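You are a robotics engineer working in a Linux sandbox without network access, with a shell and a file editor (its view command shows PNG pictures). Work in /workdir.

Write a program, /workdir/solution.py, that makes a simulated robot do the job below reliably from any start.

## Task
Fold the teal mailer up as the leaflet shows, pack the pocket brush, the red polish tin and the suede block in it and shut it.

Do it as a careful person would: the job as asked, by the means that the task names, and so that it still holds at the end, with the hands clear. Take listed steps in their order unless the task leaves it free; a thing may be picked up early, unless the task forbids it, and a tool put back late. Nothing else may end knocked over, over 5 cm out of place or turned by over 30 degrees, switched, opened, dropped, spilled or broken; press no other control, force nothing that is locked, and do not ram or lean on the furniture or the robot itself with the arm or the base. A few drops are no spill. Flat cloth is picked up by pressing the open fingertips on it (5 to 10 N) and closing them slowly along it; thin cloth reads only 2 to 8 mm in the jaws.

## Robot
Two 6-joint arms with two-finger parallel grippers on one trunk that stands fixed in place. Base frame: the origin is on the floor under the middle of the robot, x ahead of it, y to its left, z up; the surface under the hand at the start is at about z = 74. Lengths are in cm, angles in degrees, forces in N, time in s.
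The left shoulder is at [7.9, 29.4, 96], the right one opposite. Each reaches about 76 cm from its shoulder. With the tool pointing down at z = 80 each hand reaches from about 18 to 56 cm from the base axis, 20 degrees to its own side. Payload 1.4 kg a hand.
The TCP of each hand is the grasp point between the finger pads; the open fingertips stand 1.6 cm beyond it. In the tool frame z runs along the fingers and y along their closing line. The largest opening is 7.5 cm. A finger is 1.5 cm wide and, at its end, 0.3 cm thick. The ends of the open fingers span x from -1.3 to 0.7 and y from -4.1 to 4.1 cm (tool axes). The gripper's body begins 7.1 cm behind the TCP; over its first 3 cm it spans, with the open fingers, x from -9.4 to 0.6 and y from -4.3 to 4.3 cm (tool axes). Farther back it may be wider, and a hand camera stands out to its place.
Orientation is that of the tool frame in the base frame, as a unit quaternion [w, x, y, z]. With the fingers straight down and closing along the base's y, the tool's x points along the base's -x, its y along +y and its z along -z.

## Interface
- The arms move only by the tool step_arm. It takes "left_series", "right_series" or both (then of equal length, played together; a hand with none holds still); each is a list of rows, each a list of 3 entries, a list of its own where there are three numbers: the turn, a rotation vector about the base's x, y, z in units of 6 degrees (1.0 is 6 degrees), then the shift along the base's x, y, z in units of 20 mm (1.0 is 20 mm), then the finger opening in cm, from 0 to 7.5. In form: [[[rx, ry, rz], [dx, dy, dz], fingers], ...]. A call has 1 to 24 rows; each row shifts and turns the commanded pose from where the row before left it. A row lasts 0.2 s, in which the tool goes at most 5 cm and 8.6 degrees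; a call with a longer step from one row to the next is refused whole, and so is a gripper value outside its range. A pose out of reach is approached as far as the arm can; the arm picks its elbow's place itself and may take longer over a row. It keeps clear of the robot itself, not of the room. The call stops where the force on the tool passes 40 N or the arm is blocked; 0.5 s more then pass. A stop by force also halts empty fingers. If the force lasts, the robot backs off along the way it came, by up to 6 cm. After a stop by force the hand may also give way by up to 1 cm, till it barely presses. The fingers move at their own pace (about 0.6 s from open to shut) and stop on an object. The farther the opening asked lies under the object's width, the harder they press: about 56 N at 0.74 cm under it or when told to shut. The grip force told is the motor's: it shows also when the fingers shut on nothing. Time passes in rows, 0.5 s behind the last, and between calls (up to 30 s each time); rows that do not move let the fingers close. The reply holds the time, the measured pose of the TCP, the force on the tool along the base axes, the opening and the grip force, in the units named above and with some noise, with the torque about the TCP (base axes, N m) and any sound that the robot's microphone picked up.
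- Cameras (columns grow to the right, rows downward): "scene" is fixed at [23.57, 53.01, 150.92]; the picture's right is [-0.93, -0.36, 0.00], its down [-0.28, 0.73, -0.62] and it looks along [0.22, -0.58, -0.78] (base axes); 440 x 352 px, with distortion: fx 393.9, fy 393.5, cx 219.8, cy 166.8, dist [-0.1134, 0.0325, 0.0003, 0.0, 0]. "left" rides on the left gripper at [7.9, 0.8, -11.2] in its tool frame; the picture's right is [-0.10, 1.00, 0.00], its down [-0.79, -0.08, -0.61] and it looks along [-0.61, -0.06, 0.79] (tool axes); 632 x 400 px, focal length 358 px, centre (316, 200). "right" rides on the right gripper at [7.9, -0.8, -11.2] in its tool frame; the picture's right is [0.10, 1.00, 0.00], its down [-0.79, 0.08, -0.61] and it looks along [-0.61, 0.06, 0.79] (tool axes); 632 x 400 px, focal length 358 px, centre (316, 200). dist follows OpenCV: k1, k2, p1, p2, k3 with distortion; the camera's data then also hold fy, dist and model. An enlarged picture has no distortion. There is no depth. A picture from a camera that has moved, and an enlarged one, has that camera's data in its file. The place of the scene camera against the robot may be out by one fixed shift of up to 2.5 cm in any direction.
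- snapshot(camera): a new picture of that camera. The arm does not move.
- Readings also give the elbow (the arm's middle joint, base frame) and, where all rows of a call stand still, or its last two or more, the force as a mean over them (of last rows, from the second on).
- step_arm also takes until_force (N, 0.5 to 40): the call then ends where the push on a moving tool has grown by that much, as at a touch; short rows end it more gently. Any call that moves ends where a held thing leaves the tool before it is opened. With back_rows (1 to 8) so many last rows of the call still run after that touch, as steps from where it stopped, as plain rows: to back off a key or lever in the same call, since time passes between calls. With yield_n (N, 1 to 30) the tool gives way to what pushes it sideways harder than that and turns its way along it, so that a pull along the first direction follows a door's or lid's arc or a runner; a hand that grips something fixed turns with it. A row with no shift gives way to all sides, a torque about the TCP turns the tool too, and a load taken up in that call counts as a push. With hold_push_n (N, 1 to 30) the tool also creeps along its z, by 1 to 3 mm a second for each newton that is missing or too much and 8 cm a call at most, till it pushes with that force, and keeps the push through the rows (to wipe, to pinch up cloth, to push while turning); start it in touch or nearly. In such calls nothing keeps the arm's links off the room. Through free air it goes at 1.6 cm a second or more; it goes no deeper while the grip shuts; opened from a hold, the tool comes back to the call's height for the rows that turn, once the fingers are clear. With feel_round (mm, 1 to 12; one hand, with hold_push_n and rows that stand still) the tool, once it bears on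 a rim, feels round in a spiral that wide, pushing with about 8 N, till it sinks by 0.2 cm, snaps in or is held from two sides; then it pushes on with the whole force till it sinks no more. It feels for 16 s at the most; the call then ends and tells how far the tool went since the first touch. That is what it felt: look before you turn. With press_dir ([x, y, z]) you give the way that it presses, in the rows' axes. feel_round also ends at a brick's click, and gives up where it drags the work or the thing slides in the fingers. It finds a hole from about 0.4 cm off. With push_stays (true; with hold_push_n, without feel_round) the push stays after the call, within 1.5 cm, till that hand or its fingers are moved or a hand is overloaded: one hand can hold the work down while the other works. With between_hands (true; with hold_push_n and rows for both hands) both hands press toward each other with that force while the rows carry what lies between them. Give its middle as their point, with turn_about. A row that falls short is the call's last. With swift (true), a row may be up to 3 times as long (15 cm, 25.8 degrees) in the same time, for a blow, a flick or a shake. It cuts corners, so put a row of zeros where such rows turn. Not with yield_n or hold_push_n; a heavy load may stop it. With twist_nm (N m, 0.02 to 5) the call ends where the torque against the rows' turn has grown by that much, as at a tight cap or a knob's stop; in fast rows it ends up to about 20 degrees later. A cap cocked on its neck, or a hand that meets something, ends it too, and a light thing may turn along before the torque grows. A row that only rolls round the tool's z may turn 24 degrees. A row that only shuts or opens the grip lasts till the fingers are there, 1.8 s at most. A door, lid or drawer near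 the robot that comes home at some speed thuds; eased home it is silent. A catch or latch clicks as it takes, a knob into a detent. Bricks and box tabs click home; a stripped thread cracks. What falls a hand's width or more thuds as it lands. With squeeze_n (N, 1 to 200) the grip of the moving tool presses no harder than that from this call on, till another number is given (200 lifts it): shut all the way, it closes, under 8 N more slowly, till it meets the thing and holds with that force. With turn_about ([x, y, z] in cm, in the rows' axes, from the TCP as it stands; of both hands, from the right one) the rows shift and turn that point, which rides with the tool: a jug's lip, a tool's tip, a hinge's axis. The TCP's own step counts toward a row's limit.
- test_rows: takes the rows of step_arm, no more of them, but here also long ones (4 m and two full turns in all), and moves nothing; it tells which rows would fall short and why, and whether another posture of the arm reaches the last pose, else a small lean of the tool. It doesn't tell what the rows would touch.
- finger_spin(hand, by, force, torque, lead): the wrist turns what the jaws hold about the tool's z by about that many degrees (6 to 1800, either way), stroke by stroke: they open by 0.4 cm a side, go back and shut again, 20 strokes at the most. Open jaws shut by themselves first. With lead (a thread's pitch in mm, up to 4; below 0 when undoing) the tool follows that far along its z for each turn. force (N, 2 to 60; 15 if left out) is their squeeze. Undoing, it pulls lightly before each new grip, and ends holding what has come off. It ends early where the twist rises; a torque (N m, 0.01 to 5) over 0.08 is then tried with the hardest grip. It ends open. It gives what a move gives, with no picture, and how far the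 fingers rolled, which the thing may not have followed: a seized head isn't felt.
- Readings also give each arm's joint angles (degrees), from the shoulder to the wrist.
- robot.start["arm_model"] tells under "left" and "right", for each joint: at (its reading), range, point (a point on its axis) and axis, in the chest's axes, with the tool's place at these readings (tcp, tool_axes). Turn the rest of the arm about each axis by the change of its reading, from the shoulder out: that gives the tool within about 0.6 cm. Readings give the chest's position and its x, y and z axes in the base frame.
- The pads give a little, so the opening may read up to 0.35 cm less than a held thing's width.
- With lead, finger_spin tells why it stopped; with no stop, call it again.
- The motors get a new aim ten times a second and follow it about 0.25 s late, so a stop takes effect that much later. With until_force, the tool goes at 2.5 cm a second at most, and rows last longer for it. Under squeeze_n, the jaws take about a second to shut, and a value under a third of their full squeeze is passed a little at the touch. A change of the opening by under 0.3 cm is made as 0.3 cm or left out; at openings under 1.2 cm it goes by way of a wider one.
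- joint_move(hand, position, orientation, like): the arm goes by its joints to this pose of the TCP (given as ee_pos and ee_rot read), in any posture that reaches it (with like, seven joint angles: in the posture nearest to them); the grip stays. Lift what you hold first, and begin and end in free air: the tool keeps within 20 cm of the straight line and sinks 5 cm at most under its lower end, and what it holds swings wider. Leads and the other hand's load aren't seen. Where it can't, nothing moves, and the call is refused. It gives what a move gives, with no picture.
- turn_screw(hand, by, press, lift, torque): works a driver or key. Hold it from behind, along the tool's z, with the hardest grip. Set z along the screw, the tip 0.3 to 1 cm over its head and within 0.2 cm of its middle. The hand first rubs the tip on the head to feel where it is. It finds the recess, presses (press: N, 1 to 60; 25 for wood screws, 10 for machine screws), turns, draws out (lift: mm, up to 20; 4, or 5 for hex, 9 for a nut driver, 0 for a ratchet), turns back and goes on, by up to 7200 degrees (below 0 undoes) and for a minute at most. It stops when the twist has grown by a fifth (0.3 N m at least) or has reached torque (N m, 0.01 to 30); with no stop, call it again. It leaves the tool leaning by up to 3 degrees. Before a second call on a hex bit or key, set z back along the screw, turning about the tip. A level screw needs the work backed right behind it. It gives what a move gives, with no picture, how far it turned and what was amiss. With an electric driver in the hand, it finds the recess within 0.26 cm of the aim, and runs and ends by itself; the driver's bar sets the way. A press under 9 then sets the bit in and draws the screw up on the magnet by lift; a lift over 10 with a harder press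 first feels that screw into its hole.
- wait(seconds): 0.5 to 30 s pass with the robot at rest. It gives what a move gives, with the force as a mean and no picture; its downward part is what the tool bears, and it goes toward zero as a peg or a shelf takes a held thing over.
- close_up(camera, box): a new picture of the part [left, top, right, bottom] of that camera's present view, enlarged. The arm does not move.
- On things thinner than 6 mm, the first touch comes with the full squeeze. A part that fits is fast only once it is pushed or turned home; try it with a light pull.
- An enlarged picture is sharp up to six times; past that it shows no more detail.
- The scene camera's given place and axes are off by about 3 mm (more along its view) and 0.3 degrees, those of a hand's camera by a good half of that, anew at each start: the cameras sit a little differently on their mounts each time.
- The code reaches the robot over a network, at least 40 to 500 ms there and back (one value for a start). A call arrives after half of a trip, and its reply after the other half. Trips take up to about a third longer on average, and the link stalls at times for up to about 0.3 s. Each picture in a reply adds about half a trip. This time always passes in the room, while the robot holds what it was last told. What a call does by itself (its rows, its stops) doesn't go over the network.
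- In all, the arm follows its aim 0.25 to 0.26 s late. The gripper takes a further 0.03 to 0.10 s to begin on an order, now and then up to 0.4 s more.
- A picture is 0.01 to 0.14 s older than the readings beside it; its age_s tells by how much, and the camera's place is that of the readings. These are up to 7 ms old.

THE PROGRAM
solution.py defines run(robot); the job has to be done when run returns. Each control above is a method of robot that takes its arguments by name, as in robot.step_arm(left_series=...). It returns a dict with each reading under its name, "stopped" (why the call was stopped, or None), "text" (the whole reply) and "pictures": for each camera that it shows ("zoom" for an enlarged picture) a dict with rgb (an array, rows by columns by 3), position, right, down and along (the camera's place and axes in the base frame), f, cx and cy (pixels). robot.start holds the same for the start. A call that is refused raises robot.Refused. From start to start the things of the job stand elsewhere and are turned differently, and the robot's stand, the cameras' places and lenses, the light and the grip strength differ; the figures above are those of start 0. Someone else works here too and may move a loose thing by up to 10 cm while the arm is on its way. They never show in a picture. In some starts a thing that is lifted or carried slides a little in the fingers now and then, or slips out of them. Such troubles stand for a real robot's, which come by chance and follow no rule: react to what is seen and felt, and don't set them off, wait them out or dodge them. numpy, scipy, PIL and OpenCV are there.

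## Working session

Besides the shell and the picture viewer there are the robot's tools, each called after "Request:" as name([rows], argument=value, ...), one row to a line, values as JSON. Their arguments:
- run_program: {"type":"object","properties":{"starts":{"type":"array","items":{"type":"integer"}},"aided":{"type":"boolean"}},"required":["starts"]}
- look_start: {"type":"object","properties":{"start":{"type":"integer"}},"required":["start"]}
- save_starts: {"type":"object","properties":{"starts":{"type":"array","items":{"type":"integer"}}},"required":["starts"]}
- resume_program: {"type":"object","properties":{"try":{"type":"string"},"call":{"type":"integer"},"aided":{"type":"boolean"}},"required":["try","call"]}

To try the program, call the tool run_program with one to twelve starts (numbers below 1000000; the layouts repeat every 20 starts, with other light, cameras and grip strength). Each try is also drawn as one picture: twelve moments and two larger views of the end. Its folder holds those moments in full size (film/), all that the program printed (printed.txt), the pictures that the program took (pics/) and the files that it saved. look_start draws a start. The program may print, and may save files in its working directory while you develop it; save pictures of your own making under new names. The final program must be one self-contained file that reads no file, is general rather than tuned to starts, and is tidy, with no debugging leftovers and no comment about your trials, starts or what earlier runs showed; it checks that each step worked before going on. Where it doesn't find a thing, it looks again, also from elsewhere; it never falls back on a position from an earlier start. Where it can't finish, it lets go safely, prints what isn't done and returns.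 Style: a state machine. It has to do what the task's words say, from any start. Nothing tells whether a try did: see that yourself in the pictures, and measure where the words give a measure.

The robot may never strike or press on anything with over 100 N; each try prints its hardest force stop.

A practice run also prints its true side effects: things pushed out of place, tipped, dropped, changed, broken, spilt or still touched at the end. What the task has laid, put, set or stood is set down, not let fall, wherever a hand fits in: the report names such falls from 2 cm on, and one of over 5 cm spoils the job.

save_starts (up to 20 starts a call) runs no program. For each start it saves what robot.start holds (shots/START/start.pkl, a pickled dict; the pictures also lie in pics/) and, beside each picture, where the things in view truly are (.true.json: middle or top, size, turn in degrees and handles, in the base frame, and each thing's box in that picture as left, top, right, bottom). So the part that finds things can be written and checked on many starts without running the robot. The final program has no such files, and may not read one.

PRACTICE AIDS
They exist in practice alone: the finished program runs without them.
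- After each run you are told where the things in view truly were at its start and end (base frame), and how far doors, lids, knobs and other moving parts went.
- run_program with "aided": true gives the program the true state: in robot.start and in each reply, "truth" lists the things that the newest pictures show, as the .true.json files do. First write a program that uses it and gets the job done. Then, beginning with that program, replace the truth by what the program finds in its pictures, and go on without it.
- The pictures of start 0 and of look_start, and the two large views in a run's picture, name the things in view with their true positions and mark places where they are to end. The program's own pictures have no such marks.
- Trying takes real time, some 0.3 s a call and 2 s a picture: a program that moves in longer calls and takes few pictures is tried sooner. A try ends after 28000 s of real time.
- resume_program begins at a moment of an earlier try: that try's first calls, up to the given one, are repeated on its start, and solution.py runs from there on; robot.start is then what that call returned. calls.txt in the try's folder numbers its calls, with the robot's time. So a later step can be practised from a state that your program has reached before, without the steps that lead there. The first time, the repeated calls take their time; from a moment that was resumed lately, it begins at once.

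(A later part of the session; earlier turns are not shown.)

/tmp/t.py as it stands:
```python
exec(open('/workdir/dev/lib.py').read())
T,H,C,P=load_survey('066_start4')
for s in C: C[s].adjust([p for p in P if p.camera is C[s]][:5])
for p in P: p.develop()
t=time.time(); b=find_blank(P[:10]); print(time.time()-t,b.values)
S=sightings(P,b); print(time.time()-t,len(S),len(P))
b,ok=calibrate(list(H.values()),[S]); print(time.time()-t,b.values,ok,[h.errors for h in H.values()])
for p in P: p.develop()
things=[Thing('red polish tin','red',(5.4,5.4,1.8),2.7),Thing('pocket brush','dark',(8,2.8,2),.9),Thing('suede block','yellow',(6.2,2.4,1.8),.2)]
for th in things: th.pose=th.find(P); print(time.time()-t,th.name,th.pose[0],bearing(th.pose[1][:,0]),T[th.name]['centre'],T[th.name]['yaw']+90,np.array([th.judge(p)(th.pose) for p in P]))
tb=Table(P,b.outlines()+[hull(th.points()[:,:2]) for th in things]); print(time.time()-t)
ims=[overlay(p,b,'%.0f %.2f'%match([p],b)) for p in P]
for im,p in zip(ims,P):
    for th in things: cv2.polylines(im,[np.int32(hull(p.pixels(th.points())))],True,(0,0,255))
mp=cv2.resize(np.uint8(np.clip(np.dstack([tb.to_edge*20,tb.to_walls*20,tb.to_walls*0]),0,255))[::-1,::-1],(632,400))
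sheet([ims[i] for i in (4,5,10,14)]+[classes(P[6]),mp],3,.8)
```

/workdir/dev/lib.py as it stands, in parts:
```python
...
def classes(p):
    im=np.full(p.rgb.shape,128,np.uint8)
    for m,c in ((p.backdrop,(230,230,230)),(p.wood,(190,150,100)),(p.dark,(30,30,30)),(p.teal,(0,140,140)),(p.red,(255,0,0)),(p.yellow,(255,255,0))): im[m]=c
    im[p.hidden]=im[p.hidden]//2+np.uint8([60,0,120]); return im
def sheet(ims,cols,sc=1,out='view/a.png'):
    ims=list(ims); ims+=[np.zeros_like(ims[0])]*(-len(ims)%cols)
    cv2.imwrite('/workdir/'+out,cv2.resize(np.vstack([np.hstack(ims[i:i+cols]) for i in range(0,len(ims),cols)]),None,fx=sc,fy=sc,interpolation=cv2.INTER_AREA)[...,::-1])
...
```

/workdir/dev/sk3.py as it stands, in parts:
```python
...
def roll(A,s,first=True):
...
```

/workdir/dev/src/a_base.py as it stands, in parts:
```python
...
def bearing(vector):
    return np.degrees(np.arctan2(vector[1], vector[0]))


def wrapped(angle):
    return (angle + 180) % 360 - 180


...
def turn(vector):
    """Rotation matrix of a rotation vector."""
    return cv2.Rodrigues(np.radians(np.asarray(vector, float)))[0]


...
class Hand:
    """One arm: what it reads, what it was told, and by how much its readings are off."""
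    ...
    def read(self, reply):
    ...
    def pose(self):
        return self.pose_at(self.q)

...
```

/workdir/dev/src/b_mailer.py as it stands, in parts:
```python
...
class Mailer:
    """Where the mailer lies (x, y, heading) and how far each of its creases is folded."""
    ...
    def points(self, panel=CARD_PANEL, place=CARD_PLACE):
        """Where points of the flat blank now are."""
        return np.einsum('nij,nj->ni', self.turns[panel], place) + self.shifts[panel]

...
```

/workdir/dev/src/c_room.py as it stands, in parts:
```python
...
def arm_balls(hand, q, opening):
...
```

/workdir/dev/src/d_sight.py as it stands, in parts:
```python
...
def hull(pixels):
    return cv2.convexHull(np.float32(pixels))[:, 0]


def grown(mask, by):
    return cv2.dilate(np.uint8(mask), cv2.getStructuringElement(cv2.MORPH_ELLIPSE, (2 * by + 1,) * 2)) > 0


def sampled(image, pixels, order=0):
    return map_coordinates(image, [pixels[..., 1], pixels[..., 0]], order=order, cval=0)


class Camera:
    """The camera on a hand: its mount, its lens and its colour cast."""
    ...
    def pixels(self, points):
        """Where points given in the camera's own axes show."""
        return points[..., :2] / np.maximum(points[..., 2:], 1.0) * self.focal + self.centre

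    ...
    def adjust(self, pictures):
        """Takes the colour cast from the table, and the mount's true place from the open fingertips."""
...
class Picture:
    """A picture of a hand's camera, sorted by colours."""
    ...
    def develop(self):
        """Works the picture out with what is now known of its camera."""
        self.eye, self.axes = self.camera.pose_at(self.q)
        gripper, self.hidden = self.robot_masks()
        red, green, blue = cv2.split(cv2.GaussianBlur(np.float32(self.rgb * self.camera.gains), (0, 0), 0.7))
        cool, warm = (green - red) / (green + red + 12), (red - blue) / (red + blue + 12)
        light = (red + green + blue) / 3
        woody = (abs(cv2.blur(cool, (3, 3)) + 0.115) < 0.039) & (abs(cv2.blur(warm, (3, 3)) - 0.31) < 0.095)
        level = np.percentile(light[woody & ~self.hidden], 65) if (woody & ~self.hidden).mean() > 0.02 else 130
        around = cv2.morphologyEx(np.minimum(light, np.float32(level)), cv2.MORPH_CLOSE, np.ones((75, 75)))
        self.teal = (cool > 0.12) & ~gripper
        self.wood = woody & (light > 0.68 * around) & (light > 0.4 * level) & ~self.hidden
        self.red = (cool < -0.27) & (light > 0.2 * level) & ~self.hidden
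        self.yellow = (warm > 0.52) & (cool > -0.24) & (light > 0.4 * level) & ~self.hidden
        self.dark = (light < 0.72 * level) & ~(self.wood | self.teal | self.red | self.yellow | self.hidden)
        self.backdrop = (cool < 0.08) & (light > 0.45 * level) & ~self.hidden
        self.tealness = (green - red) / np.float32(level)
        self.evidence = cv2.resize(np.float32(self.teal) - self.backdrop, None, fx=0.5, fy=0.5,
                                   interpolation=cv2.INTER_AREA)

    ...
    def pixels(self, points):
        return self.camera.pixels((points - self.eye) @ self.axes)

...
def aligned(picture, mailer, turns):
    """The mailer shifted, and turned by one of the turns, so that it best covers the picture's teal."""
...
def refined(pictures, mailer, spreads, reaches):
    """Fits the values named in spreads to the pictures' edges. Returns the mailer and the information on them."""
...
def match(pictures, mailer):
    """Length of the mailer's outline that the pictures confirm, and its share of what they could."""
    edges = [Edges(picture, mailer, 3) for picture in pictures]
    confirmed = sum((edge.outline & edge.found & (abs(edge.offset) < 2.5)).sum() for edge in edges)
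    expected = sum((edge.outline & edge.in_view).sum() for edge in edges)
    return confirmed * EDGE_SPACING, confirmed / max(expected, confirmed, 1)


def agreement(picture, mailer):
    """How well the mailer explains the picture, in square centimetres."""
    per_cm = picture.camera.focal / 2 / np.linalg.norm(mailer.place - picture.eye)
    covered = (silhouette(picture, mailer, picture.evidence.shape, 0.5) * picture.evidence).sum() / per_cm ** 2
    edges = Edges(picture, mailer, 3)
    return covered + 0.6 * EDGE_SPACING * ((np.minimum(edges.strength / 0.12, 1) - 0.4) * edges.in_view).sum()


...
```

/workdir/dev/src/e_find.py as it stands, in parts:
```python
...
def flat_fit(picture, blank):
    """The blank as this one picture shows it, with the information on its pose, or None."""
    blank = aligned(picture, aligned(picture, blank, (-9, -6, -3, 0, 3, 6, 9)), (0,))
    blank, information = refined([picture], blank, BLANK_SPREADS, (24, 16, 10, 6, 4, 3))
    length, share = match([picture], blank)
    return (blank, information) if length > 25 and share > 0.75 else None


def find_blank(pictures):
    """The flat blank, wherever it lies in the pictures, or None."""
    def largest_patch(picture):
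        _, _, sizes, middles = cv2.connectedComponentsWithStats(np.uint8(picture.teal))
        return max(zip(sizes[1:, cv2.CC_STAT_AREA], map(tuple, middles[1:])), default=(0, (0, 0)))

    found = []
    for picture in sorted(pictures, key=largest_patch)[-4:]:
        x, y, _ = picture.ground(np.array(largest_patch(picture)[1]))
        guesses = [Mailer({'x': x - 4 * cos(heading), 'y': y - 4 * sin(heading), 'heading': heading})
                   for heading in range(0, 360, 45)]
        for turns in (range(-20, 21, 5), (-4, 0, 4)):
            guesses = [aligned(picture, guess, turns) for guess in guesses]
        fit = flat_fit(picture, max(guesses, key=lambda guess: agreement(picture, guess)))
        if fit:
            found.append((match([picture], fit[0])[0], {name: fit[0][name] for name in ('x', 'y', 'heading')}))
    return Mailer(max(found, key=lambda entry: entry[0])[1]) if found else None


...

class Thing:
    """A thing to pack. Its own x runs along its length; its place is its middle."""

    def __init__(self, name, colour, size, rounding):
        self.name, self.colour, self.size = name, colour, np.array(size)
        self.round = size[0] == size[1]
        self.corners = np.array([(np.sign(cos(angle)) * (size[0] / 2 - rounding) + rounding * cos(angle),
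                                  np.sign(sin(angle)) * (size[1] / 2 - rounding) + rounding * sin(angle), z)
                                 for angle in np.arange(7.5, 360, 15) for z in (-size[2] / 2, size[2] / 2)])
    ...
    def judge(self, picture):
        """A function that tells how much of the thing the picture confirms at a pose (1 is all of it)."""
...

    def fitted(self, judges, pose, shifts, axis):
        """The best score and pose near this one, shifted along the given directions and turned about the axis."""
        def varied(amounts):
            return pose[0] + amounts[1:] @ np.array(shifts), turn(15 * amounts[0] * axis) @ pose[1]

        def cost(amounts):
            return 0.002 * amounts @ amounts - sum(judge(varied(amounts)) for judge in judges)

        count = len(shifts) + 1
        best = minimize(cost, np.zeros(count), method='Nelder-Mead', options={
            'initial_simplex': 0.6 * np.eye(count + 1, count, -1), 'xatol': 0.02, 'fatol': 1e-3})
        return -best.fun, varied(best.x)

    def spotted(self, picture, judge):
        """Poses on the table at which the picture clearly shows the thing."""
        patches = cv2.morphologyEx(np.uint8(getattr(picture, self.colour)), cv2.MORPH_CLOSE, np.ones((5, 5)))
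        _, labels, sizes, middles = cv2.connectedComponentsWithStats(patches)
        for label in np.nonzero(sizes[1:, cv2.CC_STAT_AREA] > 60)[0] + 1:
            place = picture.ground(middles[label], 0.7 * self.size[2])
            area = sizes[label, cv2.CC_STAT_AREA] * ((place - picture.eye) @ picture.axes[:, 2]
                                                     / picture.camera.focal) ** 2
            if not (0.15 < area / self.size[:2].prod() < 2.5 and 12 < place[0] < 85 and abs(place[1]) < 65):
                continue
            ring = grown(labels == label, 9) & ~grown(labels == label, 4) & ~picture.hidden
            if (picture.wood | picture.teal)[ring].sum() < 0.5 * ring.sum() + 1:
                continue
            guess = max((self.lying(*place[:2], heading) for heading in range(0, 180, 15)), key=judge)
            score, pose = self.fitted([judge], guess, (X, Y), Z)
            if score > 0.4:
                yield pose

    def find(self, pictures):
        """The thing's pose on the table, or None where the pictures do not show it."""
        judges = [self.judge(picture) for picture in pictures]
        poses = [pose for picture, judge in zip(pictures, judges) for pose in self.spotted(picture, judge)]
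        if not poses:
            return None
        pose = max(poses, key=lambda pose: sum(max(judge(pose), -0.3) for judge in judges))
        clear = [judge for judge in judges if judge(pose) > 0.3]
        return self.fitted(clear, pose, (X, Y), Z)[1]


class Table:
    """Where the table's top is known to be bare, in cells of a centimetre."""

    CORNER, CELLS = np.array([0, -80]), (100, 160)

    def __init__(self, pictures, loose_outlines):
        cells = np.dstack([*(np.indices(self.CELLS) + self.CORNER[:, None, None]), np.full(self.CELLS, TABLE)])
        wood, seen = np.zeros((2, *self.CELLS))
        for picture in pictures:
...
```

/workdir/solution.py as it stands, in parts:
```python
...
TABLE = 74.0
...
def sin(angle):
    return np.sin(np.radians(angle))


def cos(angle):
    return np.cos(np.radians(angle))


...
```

View /workdir/view/a.png

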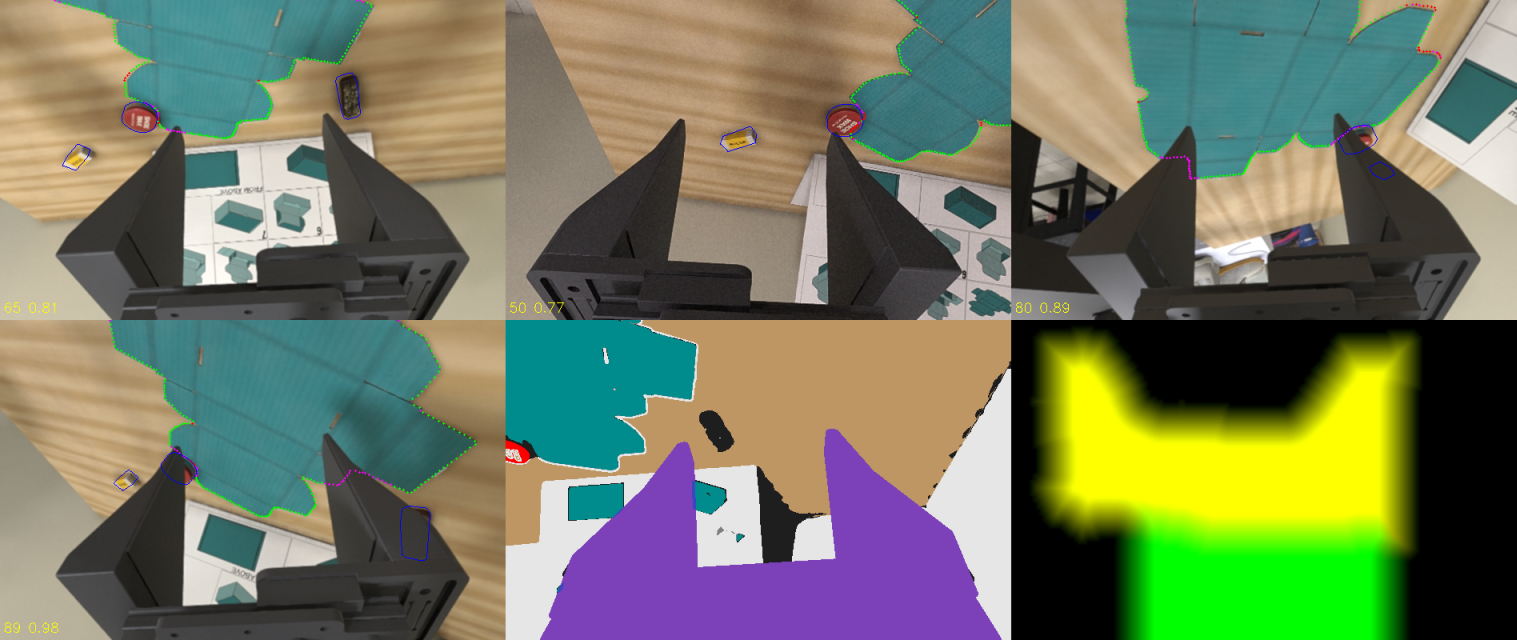

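```bash
cd /workdir; cat >> /tmp/t.py <<'E'
out=[]
for th in things[::-1]:
  for p in sorted(P,key=lambda p:-th.judge(p)(th.pose))[:3]:
    u=np.int32(p.pixels(th.pose[0])); w=50
    for im in (p.rgb,classes(p)):
        c=cv2.resize(cv2.getRectSubPix(im,(2*w,2*w),tuple(map(float,u))),None,fx=2.4,fy=2.4,interpolation=cv2.INTER_CUBIC)
        cv2.polylines(c,[np.int32((hull(p.pixels(th.points()))-u+w)*2.4)],True,(0,0,255)); out.append(c)
sheet(out,6)
E
python3 /tmp/t.py >/dev/null
```

```text
(no output)
```

View /workdir/view/a.png

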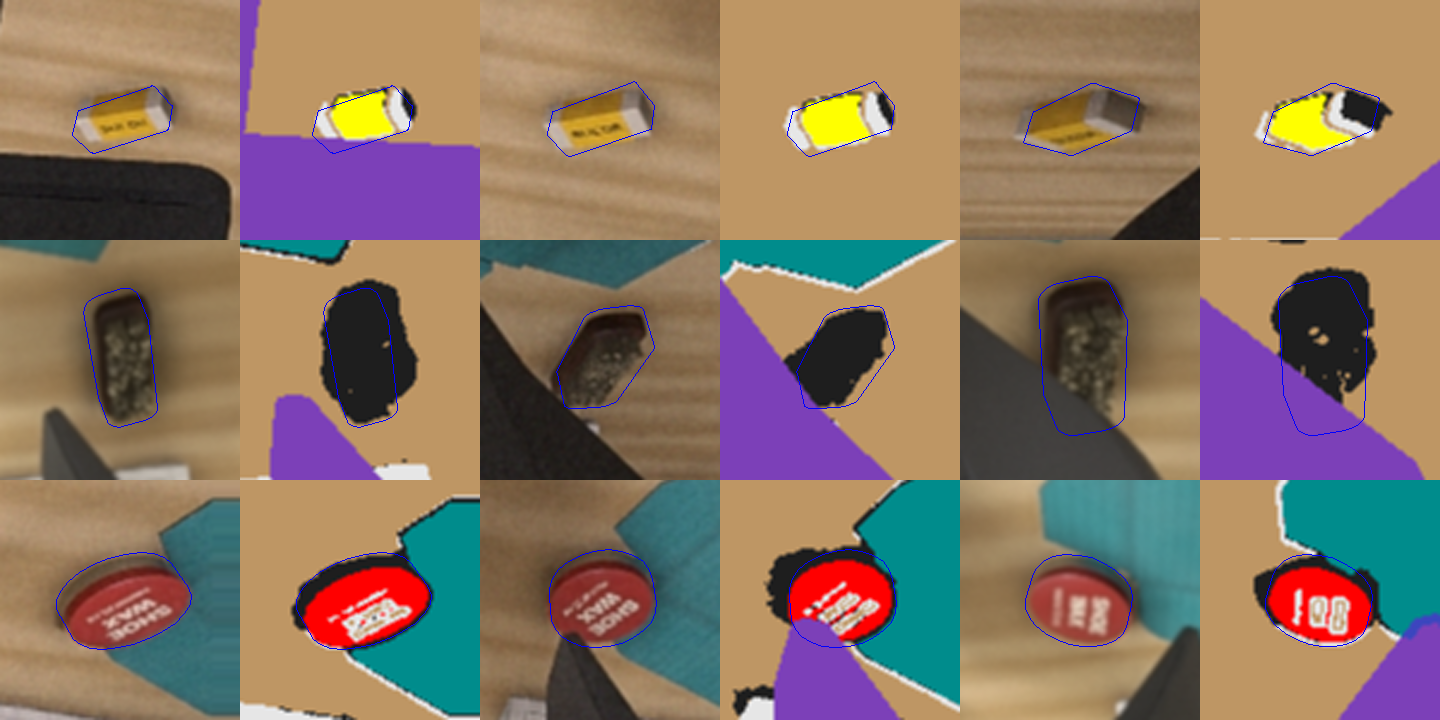

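```bash
cd /workdir; python3 - <<'P'
s=open('dev/src/d_sight.py').read()
s=s.replace("(light > 0.68 * around) & (light > 0.4 * level)","(light > 0.52 * around) & (light > 0.35 * level)")
s=s.replace("self.dark = (light < 0.72 * level) &","self.dark = (light < 0.68 * level) &")
open('dev/src/d_sight.py','w').write(s)
s=open('dev/src/e_find.py').read()
a=s.index("class Thing:"); b=s.index("    def fitted(")
s=s[:a]+'''def closed(mask):
    return cv2.morphologyEx(np.uint8(mask), cv2.MORPH_CLOSE, np.ones((7, 7)))


def covered_share(row_sums, pixels):
    """Mean of an image within the hull of the pixels, from the image's running sums along its rows."""
    corners = hull(pixels)
    steps = np.roll(corners, -1, axis=0) - corners
    rim = corners[:, None] + steps[:, None] * np.linspace(0.03, 0.97, 16)[:, None]
    sums = map_coordinates(row_sums, [rim[..., 1] + 1, rim[..., 0] + 0.5], order=1, mode='nearest')
    return sums.mean(axis=1) @ steps[:, 1] / max(cv2.contourArea(corners), 50)


class Thing:
    """A thing to pack. Its own x runs along its length; its place is its middle."""

    def __init__(self, name, size, rounding, colour, coloured_size):
        self.name, self.size, self.colour = name, np.array(size), colour
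        self.round = size[0] == size[1]
        self.corners = np.array([(np.sign(cos(angle)) * (size[0] / 2 - rounding) + rounding * cos(angle),
                                  np.sign(sin(angle)) * (size[1] / 2 - rounding) + rounding * sin(angle), z)
                                 for angle in np.arange(7.5, 360, 15) for z in (-size[2] / 2, size[2] / 2)])
        self.coloured = self.corners * coloured_size / size + (size[2] - coloured_size[2]) / 2 * Z
        self.pose = None

    def lying(self, x, y, heading):
        return np.array([x, y, TABLE + self.size[2] / 2]), turn(heading * Z)

    def points(self, pose=None):
        place, R = pose or self.pose
        return place + self.corners @ R.T

    def judge(self, picture):
        """A function that tells how much of the thing the picture confirms at a pose (1 is all of it)."""
        masks = closed(getattr(picture, self.colour)), closed(~(picture.wood | picture.teal | picture.hidden))
        sums = [np.pad(np.cumsum((2.0 * mask - 1) * ~picture.hidden, axis=1), ((1, 1), (1, 0))) for mask in masks]

        def score(pose):
            return np.mean([covered_share(row_sums, picture.pixels(pose[0] + points @ pose[1].T))
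                            for row_sums, points in zip(sums, (self.coloured, self.corners))])
        return score

'''+s[b:]
s=s.replace('''        patches = cv2.morphologyEx(np.uint8(getattr(picture, self.colour)), cv2.MORPH_CLOSE, np.ones((5, 5)))
        _, labels, sizes, middles = cv2.connectedComponentsWithStats(patches)''','''        patches = cv2.morphologyEx(np.uint8(getattr(picture, self.colour)), cv2.MORPH_OPEN, np.ones((3, 3)))
        _, labels, sizes, middles = cv2.connectedComponentsWithStats(closed(patches))''')
s=s.replace("            if score > 0.4:","            if score > 0.5:")
s=s.replace('''class Table:''','''def things_to_pack():
    return [Thing('red polish tin', (5.4, 5.4, 1.8), 2.7, 'red', (5.4, 5.4, 0.7)),
            Thing('pocket brush', (8.0, 2.8, 2.0), 0.9, 'dark', (8.0, 2.8, 2.0)),
            Thing('suede block', (6.2, 2.4, 1.8), 0.2, 'yellow', (4.0, 2.4, 1.8))]


class Table:''')
open('dev/src/e_find.py','w').write(s)
P
cat > /tmp/t2.py <<'E'
exec(open('/workdir/dev/lib.py').read())
import json
for n in range(20):
    st=pickle.load(open(f'/workdir/shots/{n}/start.pkl','rb')); H={s:Hand(s,st) for s in (1,-1)}; P=[]; T={}
    for s in H:
        c=Camera(H[s],st['pictures'][H[s].name]); p=Picture(c,st['pictures'][H[s].name],7.49,arm_balls(H[-s],H[-s].q,7.5)); c.adjust([p]); p.develop(); P.append(p)
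    for f in glob.glob(f'/workdir/shots/{n}/pics/*.true.json'):
        d=json.load(open(f)); T.update({t['name']:t for t in (d if isinstance(d,list) else d['things'])})
    b=find_blank(P); m=T['teal mailer']
    o='%d %s'%(n,b and np.round([b['x']-m['centre'][0],b['y']-m['centre'][1],wrapped(b['heading']-m['yaw']-90)],1))
    for th in things_to_pack():
        t=T.get(th.name,{'centre':[0,0],'yaw':0}); o+=' | '
        for p in P:
            j=th.judge(p); F=list(th.spotted(p,j)); u=p.pixels(np.r_[t['centre'][:2],75])
            o+=' '.join('%.1f/%.0f/%.2f'%(np.linalg.norm(f[0][:2]-t['centre'][:2]),0 if th.round else wrapped(2*(bearing(f[1][:,0])-t['yaw']-90))/2,j(f)) for f in F) or ('MISS' if sampled(~grown(p.hidden,25),u[None])[0] else '-'); o+=', '
    print(o)
E
python3 /tmp/t2.py; sed -i 's/^things=.*/things=things_to_pack()/' /tmp/t.py; python3 /tmp/t.py | sed -n 4,6p | cut -c1-220
```

```text
0 [ 0.7  0.9 -0.4] | 2.0/0/0.96, 1.2/0/0.96,  | MISS, 2.7/3/0.63,  | -, 1.0/-2/0.85, 
1 [-0.2 -0.6 -2.3] | MISS, -,  | -, -,  | -, -, 
2 [-0.9  1.5 -6. ] | 4.8/0/0.65, 0.4/0/0.77,  | -, -,  | -, 0.3/2/0.84, 
3 [-0.5 -0.1 -0.3] | 0.5/0/0.72, 1.5/0/0.53,  | -, -,  | -, 0.9/-2/0.57, 
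4 [0.  0.9 2.6] | -, -,  | 56.7/83/0.86, -,  | -, -, 
5 [0.4 0.5 0. ] | -, 1.6/0/0.77,  | 1.2/2/0.53, 2.3/-10/0.53,  | -, 0.9/2/0.62, 
6 [ 1.  -1.2 -0.9] | -, 1.9/0/0.92,  | 2.6/-15/0.68, -,  | -, -, 
7 [-0.1  0.6  1.2] | -, 1.3/0/0.81,  | -, -,  | -, MISS, 
8 [0.9 0.4 1.5] | 1.6/0/0.76, 1.8/0/0.76,  | -, MISS,  | 1.4/5/0.64, -, 
9 [0.1 1.5 2.9] | -, -,  | -, MISS,  | MISS, 2.4/5/0.66, 
10 [-0.5 -0.4 -4.3] | -, -,  | -, 1.3/0/0.61,  | -, -, 
11 None | 7.6/0/0.96, 1.5/0/0.95,  | 1.9/2/0.62, -,  | MISS, -, 
12 [ 0.3  0.8 -2.7] | -, 1.2/0/0.67,  | 1.6/2/0.57, -,  | -, MISS, 
13 [-0.1  1.2 -1.8] | -, 0.2/0/0.76,  | -, -,  | -, -, 
14 [0.3 1.8 1.1] | -, 2.1/0/0.83,  | 0.5/-4/0.57, -,  | -, 2.4/5/0.53, 
15 [-0.   0.6 -0.4] | -, 0.8/0/0.81,  | 0.5/-4/0.78, 1.8/3/0.73,  | -, MISS, 
16 [ 0.2 -2.  -2.3] | 5.3/0/0.52, -,  | -, -,  | MISS, 0.4/1/0.51, 
17 [-0.2 -1.2  2.1] | -, 1.9/0/0.81,  | 1.5/-3/0.65, -,  | MISS, -, 
18 [-1.7 -0.1  2. ] | -, -,  | 1.1/-10/0.55, -,  | -, 2.0/9/0.52, 
19 [0.4 0.6 0.2] | -, MISS,  | -, 6.6/-21/0.67,  | 1.2/1/0.72, -, 
4.302987813949585 red polish tin [62.33 -4.64 74.9 ] 20.14450200456905 [62.8, -3.9, 74.9] 61.0 [ 0.01  0.04  0.01  0.62  0.67  0.73  0.46  0.8   0.49  0.29 -0.03  0.    0.    0.03  0.05  0.5   0.    0.    0.09  0.    0.0
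4.8873610496521 pocket brush [64.67 30.08 75.  ] 9.436184940985376 [64.8, 30.8, 75.0] 9.0 [ 0.   -0.    0.    0.34  0.7  -0.01  0.53 -0.    0.35  0.    0.    0.    0.45  0.37  0.02 -0.   -0.    0.01  0.52  0.41  0.1 ]
5.2293360233306885 suede block [ 70.33 -21.73  74.9 ] 121.96617230566319 [70.9, -20.6, 74.9] 115.0 [-0.   -0.    0.    0.6   0.23  0.68  0.    0.26  0.01  0.    0.   -0.    0.08  0.21  0.09  0.    0.    0.    0.49  0.4  
```

```bash
cd /workdir; cat > /tmp/t3.py <<'E'
exec(open('/workdir/dev/lib.py').read())
import json
def load(n):
    st=pickle.load(open(f'/workdir/shots/{n}/start.pkl','rb')); H={s:Hand(s,st) for s in (1,-1)}; P={}; T={}
    for s in H:
        c=Camera(H[s],st['pictures'][H[s].name]); p=Picture(c,st['pictures'][H[s].name],7.49,arm_balls(H[-s],H[-s].q,7.5)); c.adjust([p]); p.develop(); P[s]=p
    for f in glob.glob(f'/workdir/shots/{n}/pics/*.true.json'):
        d=json.load(open(f)); T.update({t['name']:t for t in (d if isinstance(d,list) else d['things'])})
    return P,T
out=[]; th=things_to_pack()
for n,s,k in ((0,1,1),(8,-1,1),(9,-1,1),(5,1,1),(7,-1,2),(12,-1,2),(15,-1,2),(11,1,2),(19,-1,0),(3,-1,2),(4,1,1),(14,1,1)):
    P,T=load(n); p=P[s]; t=T[th[k].name]; F=list(th[k].spotted(p,th[k].judge(p)))
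    u=np.int32(p.pixels(F[0][0] if F else np.r_[t['centre'][:2],75])); w=50
    for im in (p.rgb,classes(p)):
        c=cv2.resize(cv2.getRectSubPix(im,(2*w,2*w),tuple(map(float,u))),None,fx=1.9,fy=1.9,interpolation=cv2.INTER_CUBIC)
        for f in F: cv2.polylines(c,[np.int32((hull(p.pixels(th[k].points(f)))-u+w)*1.9)],True,(0,0,255))
        out.append(c)
sheet(out,8)
P,T=load(11); m=T['teal mailer']
for p in P.values():
    b=Mailer({'x':m['centre'][0],'y':m['centre'][1],'heading':m['yaw']+90}); b=aligned(p,b,(-6,-3,0,3,6)); b,_=refined([p],b,BLANK_SPREADS,(24,16,10,6,4,3)); print(match([p],b),np.array(list(b.values.values())))
E
python3 /tmp/t3.py
```

```text
(np.float64(83.0), np.float64(1.0)) [ 33.74  -0.33 -13.27   0.78  -3.19  -3.73]
(np.float64(62.5), np.float64(1.0)) [ 32.29   0.71 -12.9   -1.64  -3.64  -2.9 ]
```

View /workdir/view/a.png

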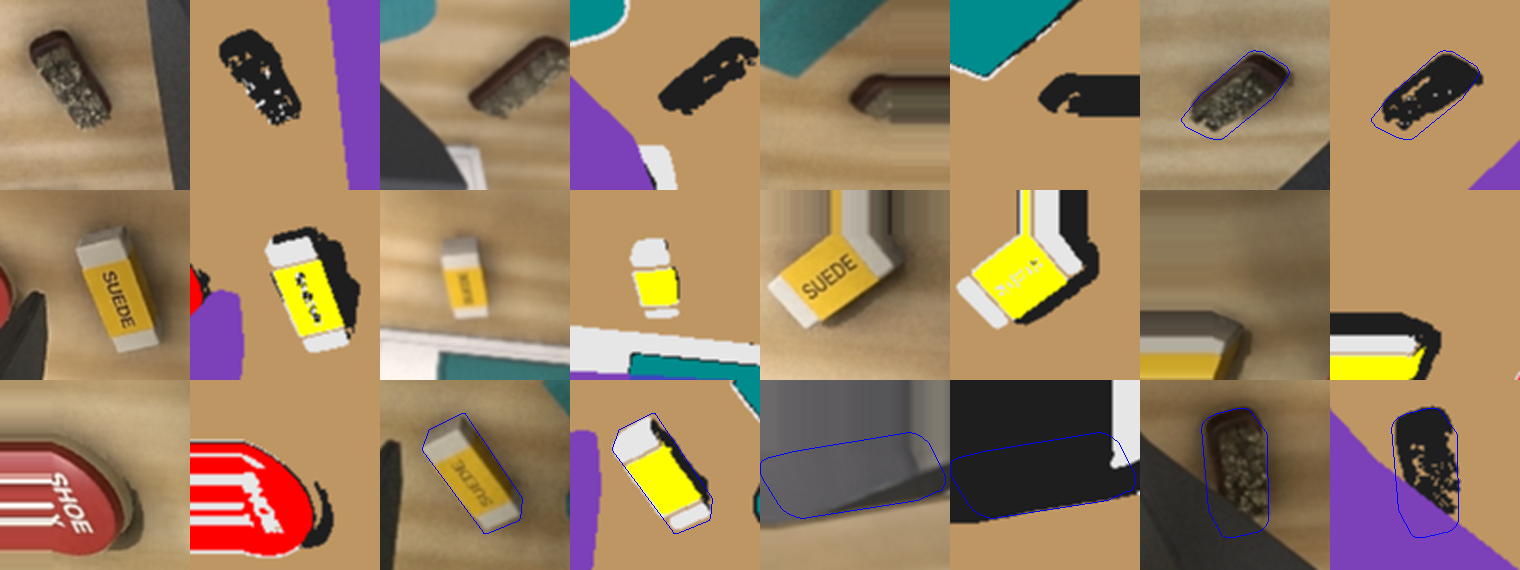

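```bash
cd /workdir; python3 - <<'P'
s=open('dev/src/d_sight.py').read()
s=s.replace("(warm > 0.52) & (cool > -0.24) & (light > 0.4 * level)","(warm > 0.5) & (cool > -0.22) & (light > 0.27 * level)")
open('dev/src/d_sight.py','w').write(s)
s=open('dev/src/e_find.py').read()
s=s.replace('''    def __init__(self, name, size, rounding, colour, coloured_size):''','''    def __init__(self, name, size, rounding, colour, coloured_size, top_share=(1, 1)):''')
s=s.replace('''        self.coloured = self.corners''','''        self.corners[1::2, :2] *= top_share
        self.coloured = self.corners''')
s=s.replace("'dark', (8.0, 2.8, 2.0))","'dark', (8.0, 2.8, 2.0), (0.84, 0.62))")
a=s.index("            ring = grown(labels"); b=s.index("    def find(self")
s=s[:a]+'''            guess = max((self.lying(*place[:2], heading) for heading in range(0, 180, 15)), key=judge)
            score, pose = self.fitted([judge], guess, (X, Y), Z)
            if score > 0.45 and self.stands_out(picture, pose):
                yield pose

    def stands_out(self, picture, pose):
        """Whether it is mostly table or card that shows round the pose."""
        corners = hull(picture.pixels(pose[0] + (self.corners * (1 + 2.4 / self.size)) @ pose[1].T))
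        ring = np.vstack([np.linspace(a, b, int(np.linalg.norm(b - a)) + 1)
                          for a, b in zip(corners, np.roll(corners, -1, axis=0))])
        return sampled(picture.wood | picture.teal, ring).sum() > 0.6 * sampled(~picture.hidden, ring).sum()

'''+s[b:]
s=s.replace('''        fit = flat_fit(picture, max(guesses, key=lambda guess: agreement(picture, guess)))
        if fit:
            found.append((match([picture], fit[0])[0], {name: fit[0][name] for name in ('x', 'y', 'heading')}))
''','''        for guess in sorted(guesses, key=lambda guess: agreement(picture, guess))[-3:]:
            fit = flat_fit(picture, guess)
            if fit:
                found.append((match([picture], fit[0])[0], {name: fit[0][name] for name in ('x', 'y', 'heading')}))
''')
s=s.replace("guesses = [Mailer({'x': x - 4 * cos(heading), 'y': y - 4 * sin(heading), 'heading': heading})\n                   for heading in range(0, 360, 45)]\n        for turns in (range(-20, 21, 5), (-4, 0, 4)):","guesses = [Mailer({'x': x - 4 * cos(heading), 'y': y - 4 * sin(heading), 'heading': heading})\n                   for heading in range(0, 360, 30)]\n        for turns in ((-10, 0, 10), (-5, 0, 5), (-5, 0, 5)):")
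open('dev/src/e_find.py','w').write(s)
P
python3 /tmp/t2.py;  python3 /tmp/t.py | sed -n 4,6p | cut -c1-220
```

```text
0 [ 0.7  0.9 -0.4] | 2.0/0/0.96, 1.2/0/0.96,  | 1.8/-2/0.79, 2.9/-1/0.90,  | -, 1.0/-2/0.88, 
1 [-0.2 -0.6 -2.3] | MISS, -,  | -, 2.9/-3/0.54,  | -, 2.1/-1/0.49, 
2 [-0.9  1.5 -6. ] | 4.8/0/0.65, 0.4/0/0.77,  | -, -,  | -, 0.3/2/0.86, 
3 [-0.5 -0.1 -0.3] | 0.5/0/0.72, 1.5/0/0.53,  | 0.1/1/0.57, -,  | -, 0.7/-2/0.69, 
4 [0.  0.9 2.6] | -, -,  | 56.9/82/0.95, 82.1/81/0.61,  | -, -, 
5 [0.4 0.5 0. ] | -, 1.6/0/0.77,  | 1.1/-1/0.84, 1.9/1/0.78,  | -, 0.9/2/0.63, 
6 [ 1.  -1.2 -0.9] | -, 1.9/0/0.92,  | 3.0/2/1.16, -,  | -, -, 
7 [-0.1  0.6  1.2] | -, 1.3/0/0.81,  | -, -,  | 1.7/-86/0.49, 1.4/-1/0.82, 
8 [0.9 0.4 1.5] | 1.6/0/0.76, 1.8/0/0.76,  | 1.2/2/0.70, 3.2/0/0.67,  | 1.4/4/0.66, -, 
9 [0.1 1.5 2.9] | -, -,  | -, MISS,  | MISS, 2.4/4/0.69, 
10 [-0.5 -0.4 -4.3] | -, -,  | -, 1.6/-3/0.92,  | 2.5/30/0.59, 1.1/-5/0.78, 
11 [-0.  -1.4  3.1] | 7.6/0/0.96, 1.5/0/0.95,  | 1.6/3/0.73, -,  | MISS, -, 
12 [ 0.3  0.8 -2.7] | -, 1.2/0/0.67,  | 1.4/-1/0.89, -,  | -, 0.7/-3/0.48, 
13 [-0.1  1.2 -1.8] | -, 0.2/0/0.76,  | 0.9/-3/0.46, -,  | -, -, 
14 [0.3 1.8 1.1] | -, 2.1/0/0.83,  | 0.2/2/0.78, -,  | -, 2.4/4/0.56, 
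15 [-0.   0.6 -0.4] | -, 0.8/0/0.81,  | 0.7/-0/0.97, 1.8/1/0.94,  | -, 0.8/-0/0.74, 
16 [ 0.2 -2.  -2.3] | 5.3/0/0.52, -,  | -, -,  | MISS, 0.4/0/0.53, 
17 [-0.2 -1.2  2.1] | -, 1.9/0/0.81,  | 1.7/-1/0.97, -,  | MISS, -, 
18 [-1.7 -0.1  2. ] | -, -,  | 1.3/-5/0.75, -,  | -, 2.0/9/0.53, 
19 [0.4 0.6 0.2] | -, 2.4/0/0.48,  | -, 4.7/-16/0.54,  | 1.2/1/0.74, -, 
4.090785264968872 red polish tin [62.33 -4.64 74.9 ] 20.14450200456905 [62.8, -3.9, 74.9] 61.0 [ 0.01  0.04  0.01  0.62  0.67  0.73  0.46  0.8   0.49  0.29 -0.03  0.    0.    0.03  0.05  0.5   0.    0.    0.09  0.    0.0
4.633970022201538 pocket brush [64.78 30.1  75.  ] 9.913881910403344 [64.8, 30.8, 75.0] 9.0 [ 0.    0.   -0.    0.58  0.86  0.    0.88  0.    0.65 -0.    0.    0.    0.68  0.66  0.02 -0.   -0.    0.    0.8   0.6   0.13]
4.953511953353882 suede block [ 70.33 -21.74  74.9 ] 121.73300049855759 [70.9, -20.6, 74.9] 115.0 [-0.   -0.    0.    0.6   0.24  0.7   0.    0.27  0.01  0.    0.   -0.    0.1   0.25  0.14  0.    0.    0.    0.5   0.41  
```

```bash
cd /workdir; python3 - <<'P'
s=open('dev/src/e_find.py').read()
a=s.index("    corners = hull(pixels)\n    steps"); b=s.index("class Thing:")
s=s[:a]+'''    corners = hull(pixels)
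    steps = np.roll(corners, -1, axis=0) - corners
    rows = corners[:, 1].min() + np.ptp(corners[:, 1]) * np.linspace(0.02, 0.98, 25)
    shares = (rows[:, None] - corners[:, 1]) / (steps[:, 1] + 1e-6)
    crossings = np.where(abs(shares - 0.5) <= 0.501, corners[:, 0] + shares * steps[:, 0], np.nan)
    left, right = np.nanmin(crossings, axis=1), np.nanmax(crossings, axis=1)
    before, after = (map_coordinates(row_sums, [rows + 1, x + 0.5], order=1, mode='nearest') for x in (left, right))
    return (after - before).sum() / (right - left).sum()


'''+s[b:]
s=s.replace(".sum() > 0.6 * sampled(~picture.hidden, ring).sum()",".sum() > 0.7 * sampled(~picture.hidden, ring).sum()")
open('dev/src/e_find.py','w').write(s)
P
python3 /tmp/t2.py | cut -d'|' -f2-;  python3 /tmp/t.py | sed -n 4,6p | cut -c1-100
```

```text
 2.0/0/0.96, 1.2/0/0.96,  | 1.6/-3/0.81, 3.0/-0/0.90,  | -, 1.0/-2/0.88, 
 MISS, -,  | -, 2.9/-3/0.53,  | -, 2.1/-1/0.48, 
 4.9/0/0.65, 0.4/0/0.77,  | -, -,  | -, 0.3/1/0.86, 
 0.5/0/0.72, 1.5/0/0.53,  | 0.2/3/0.55, -,  | -, 0.9/-1/0.70, 
 -, -,  | 57.0/82/0.95, -,  | -, -, 
 -, 1.6/0/0.77,  | 1.1/-1/0.84, 1.9/2/0.78,  | -, 0.8/2/0.63, 
 -, 1.9/0/0.91,  | 2.2/4/0.86, -,  | -, -, 
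 -, 1.3/0/0.81,  | -, -,  | 1.7/-87/0.49, 1.3/-1/0.81, 
 1.6/0/0.75, 1.8/0/0.76,  | 1.2/0/0.68, 3.1/-0/0.67,  | 1.5/3/0.66, -, 
 -, -,  | -, MISS,  | MISS, 2.4/3/0.69, 
 -, -,  | -, 1.6/-3/0.93,  | 2.1/17/0.57, -, 
 7.6/0/0.95, 1.5/0/0.95,  | 1.6/5/0.73, -,  | MISS, -, 
 -, 1.2/0/0.67,  | 1.3/-1/0.86, -,  | -, 0.7/-3/0.48, 
 -, 0.2/0/0.76,  | 0.9/-4/0.46, -,  | -, -, 
 -, 2.1/0/0.84,  | 0.2/2/0.78, -,  | -, 2.4/3/0.55, 
 -, 0.8/0/0.81,  | 0.7/0/0.96, 1.6/1/0.94,  | -, 0.8/-0/0.73, 
 5.3/0/0.52, -,  | -, -,  | MISS, 0.4/1/0.52, 
 -, 1.8/0/0.81,  | 1.7/-2/0.97, -,  | MISS, -, 
 -, -,  | 1.2/-3/0.75, -,  | -, 1.9/9/0.53, 
 -, 2.4/0/0.47,  | -, 7.1/-20/0.76,  | 1.3/0/0.74, -, 
4.444124937057495 red polish tin [62.36 -4.62 74.9 ] 8.402564267241143 [62.8, -3.9, 74.9] 61.0 [ 0. 
5.023121118545532 pocket brush [64.82 30.1  75.  ] 9.368978761997793 [64.8, 30.8, 75.0] 9.0 [-0.   -
5.388883829116821 suede block [ 70.27 -21.71  74.9 ] 122.65984943104581 [70.9, -20.6, 74.9] 115.0 [ 
```

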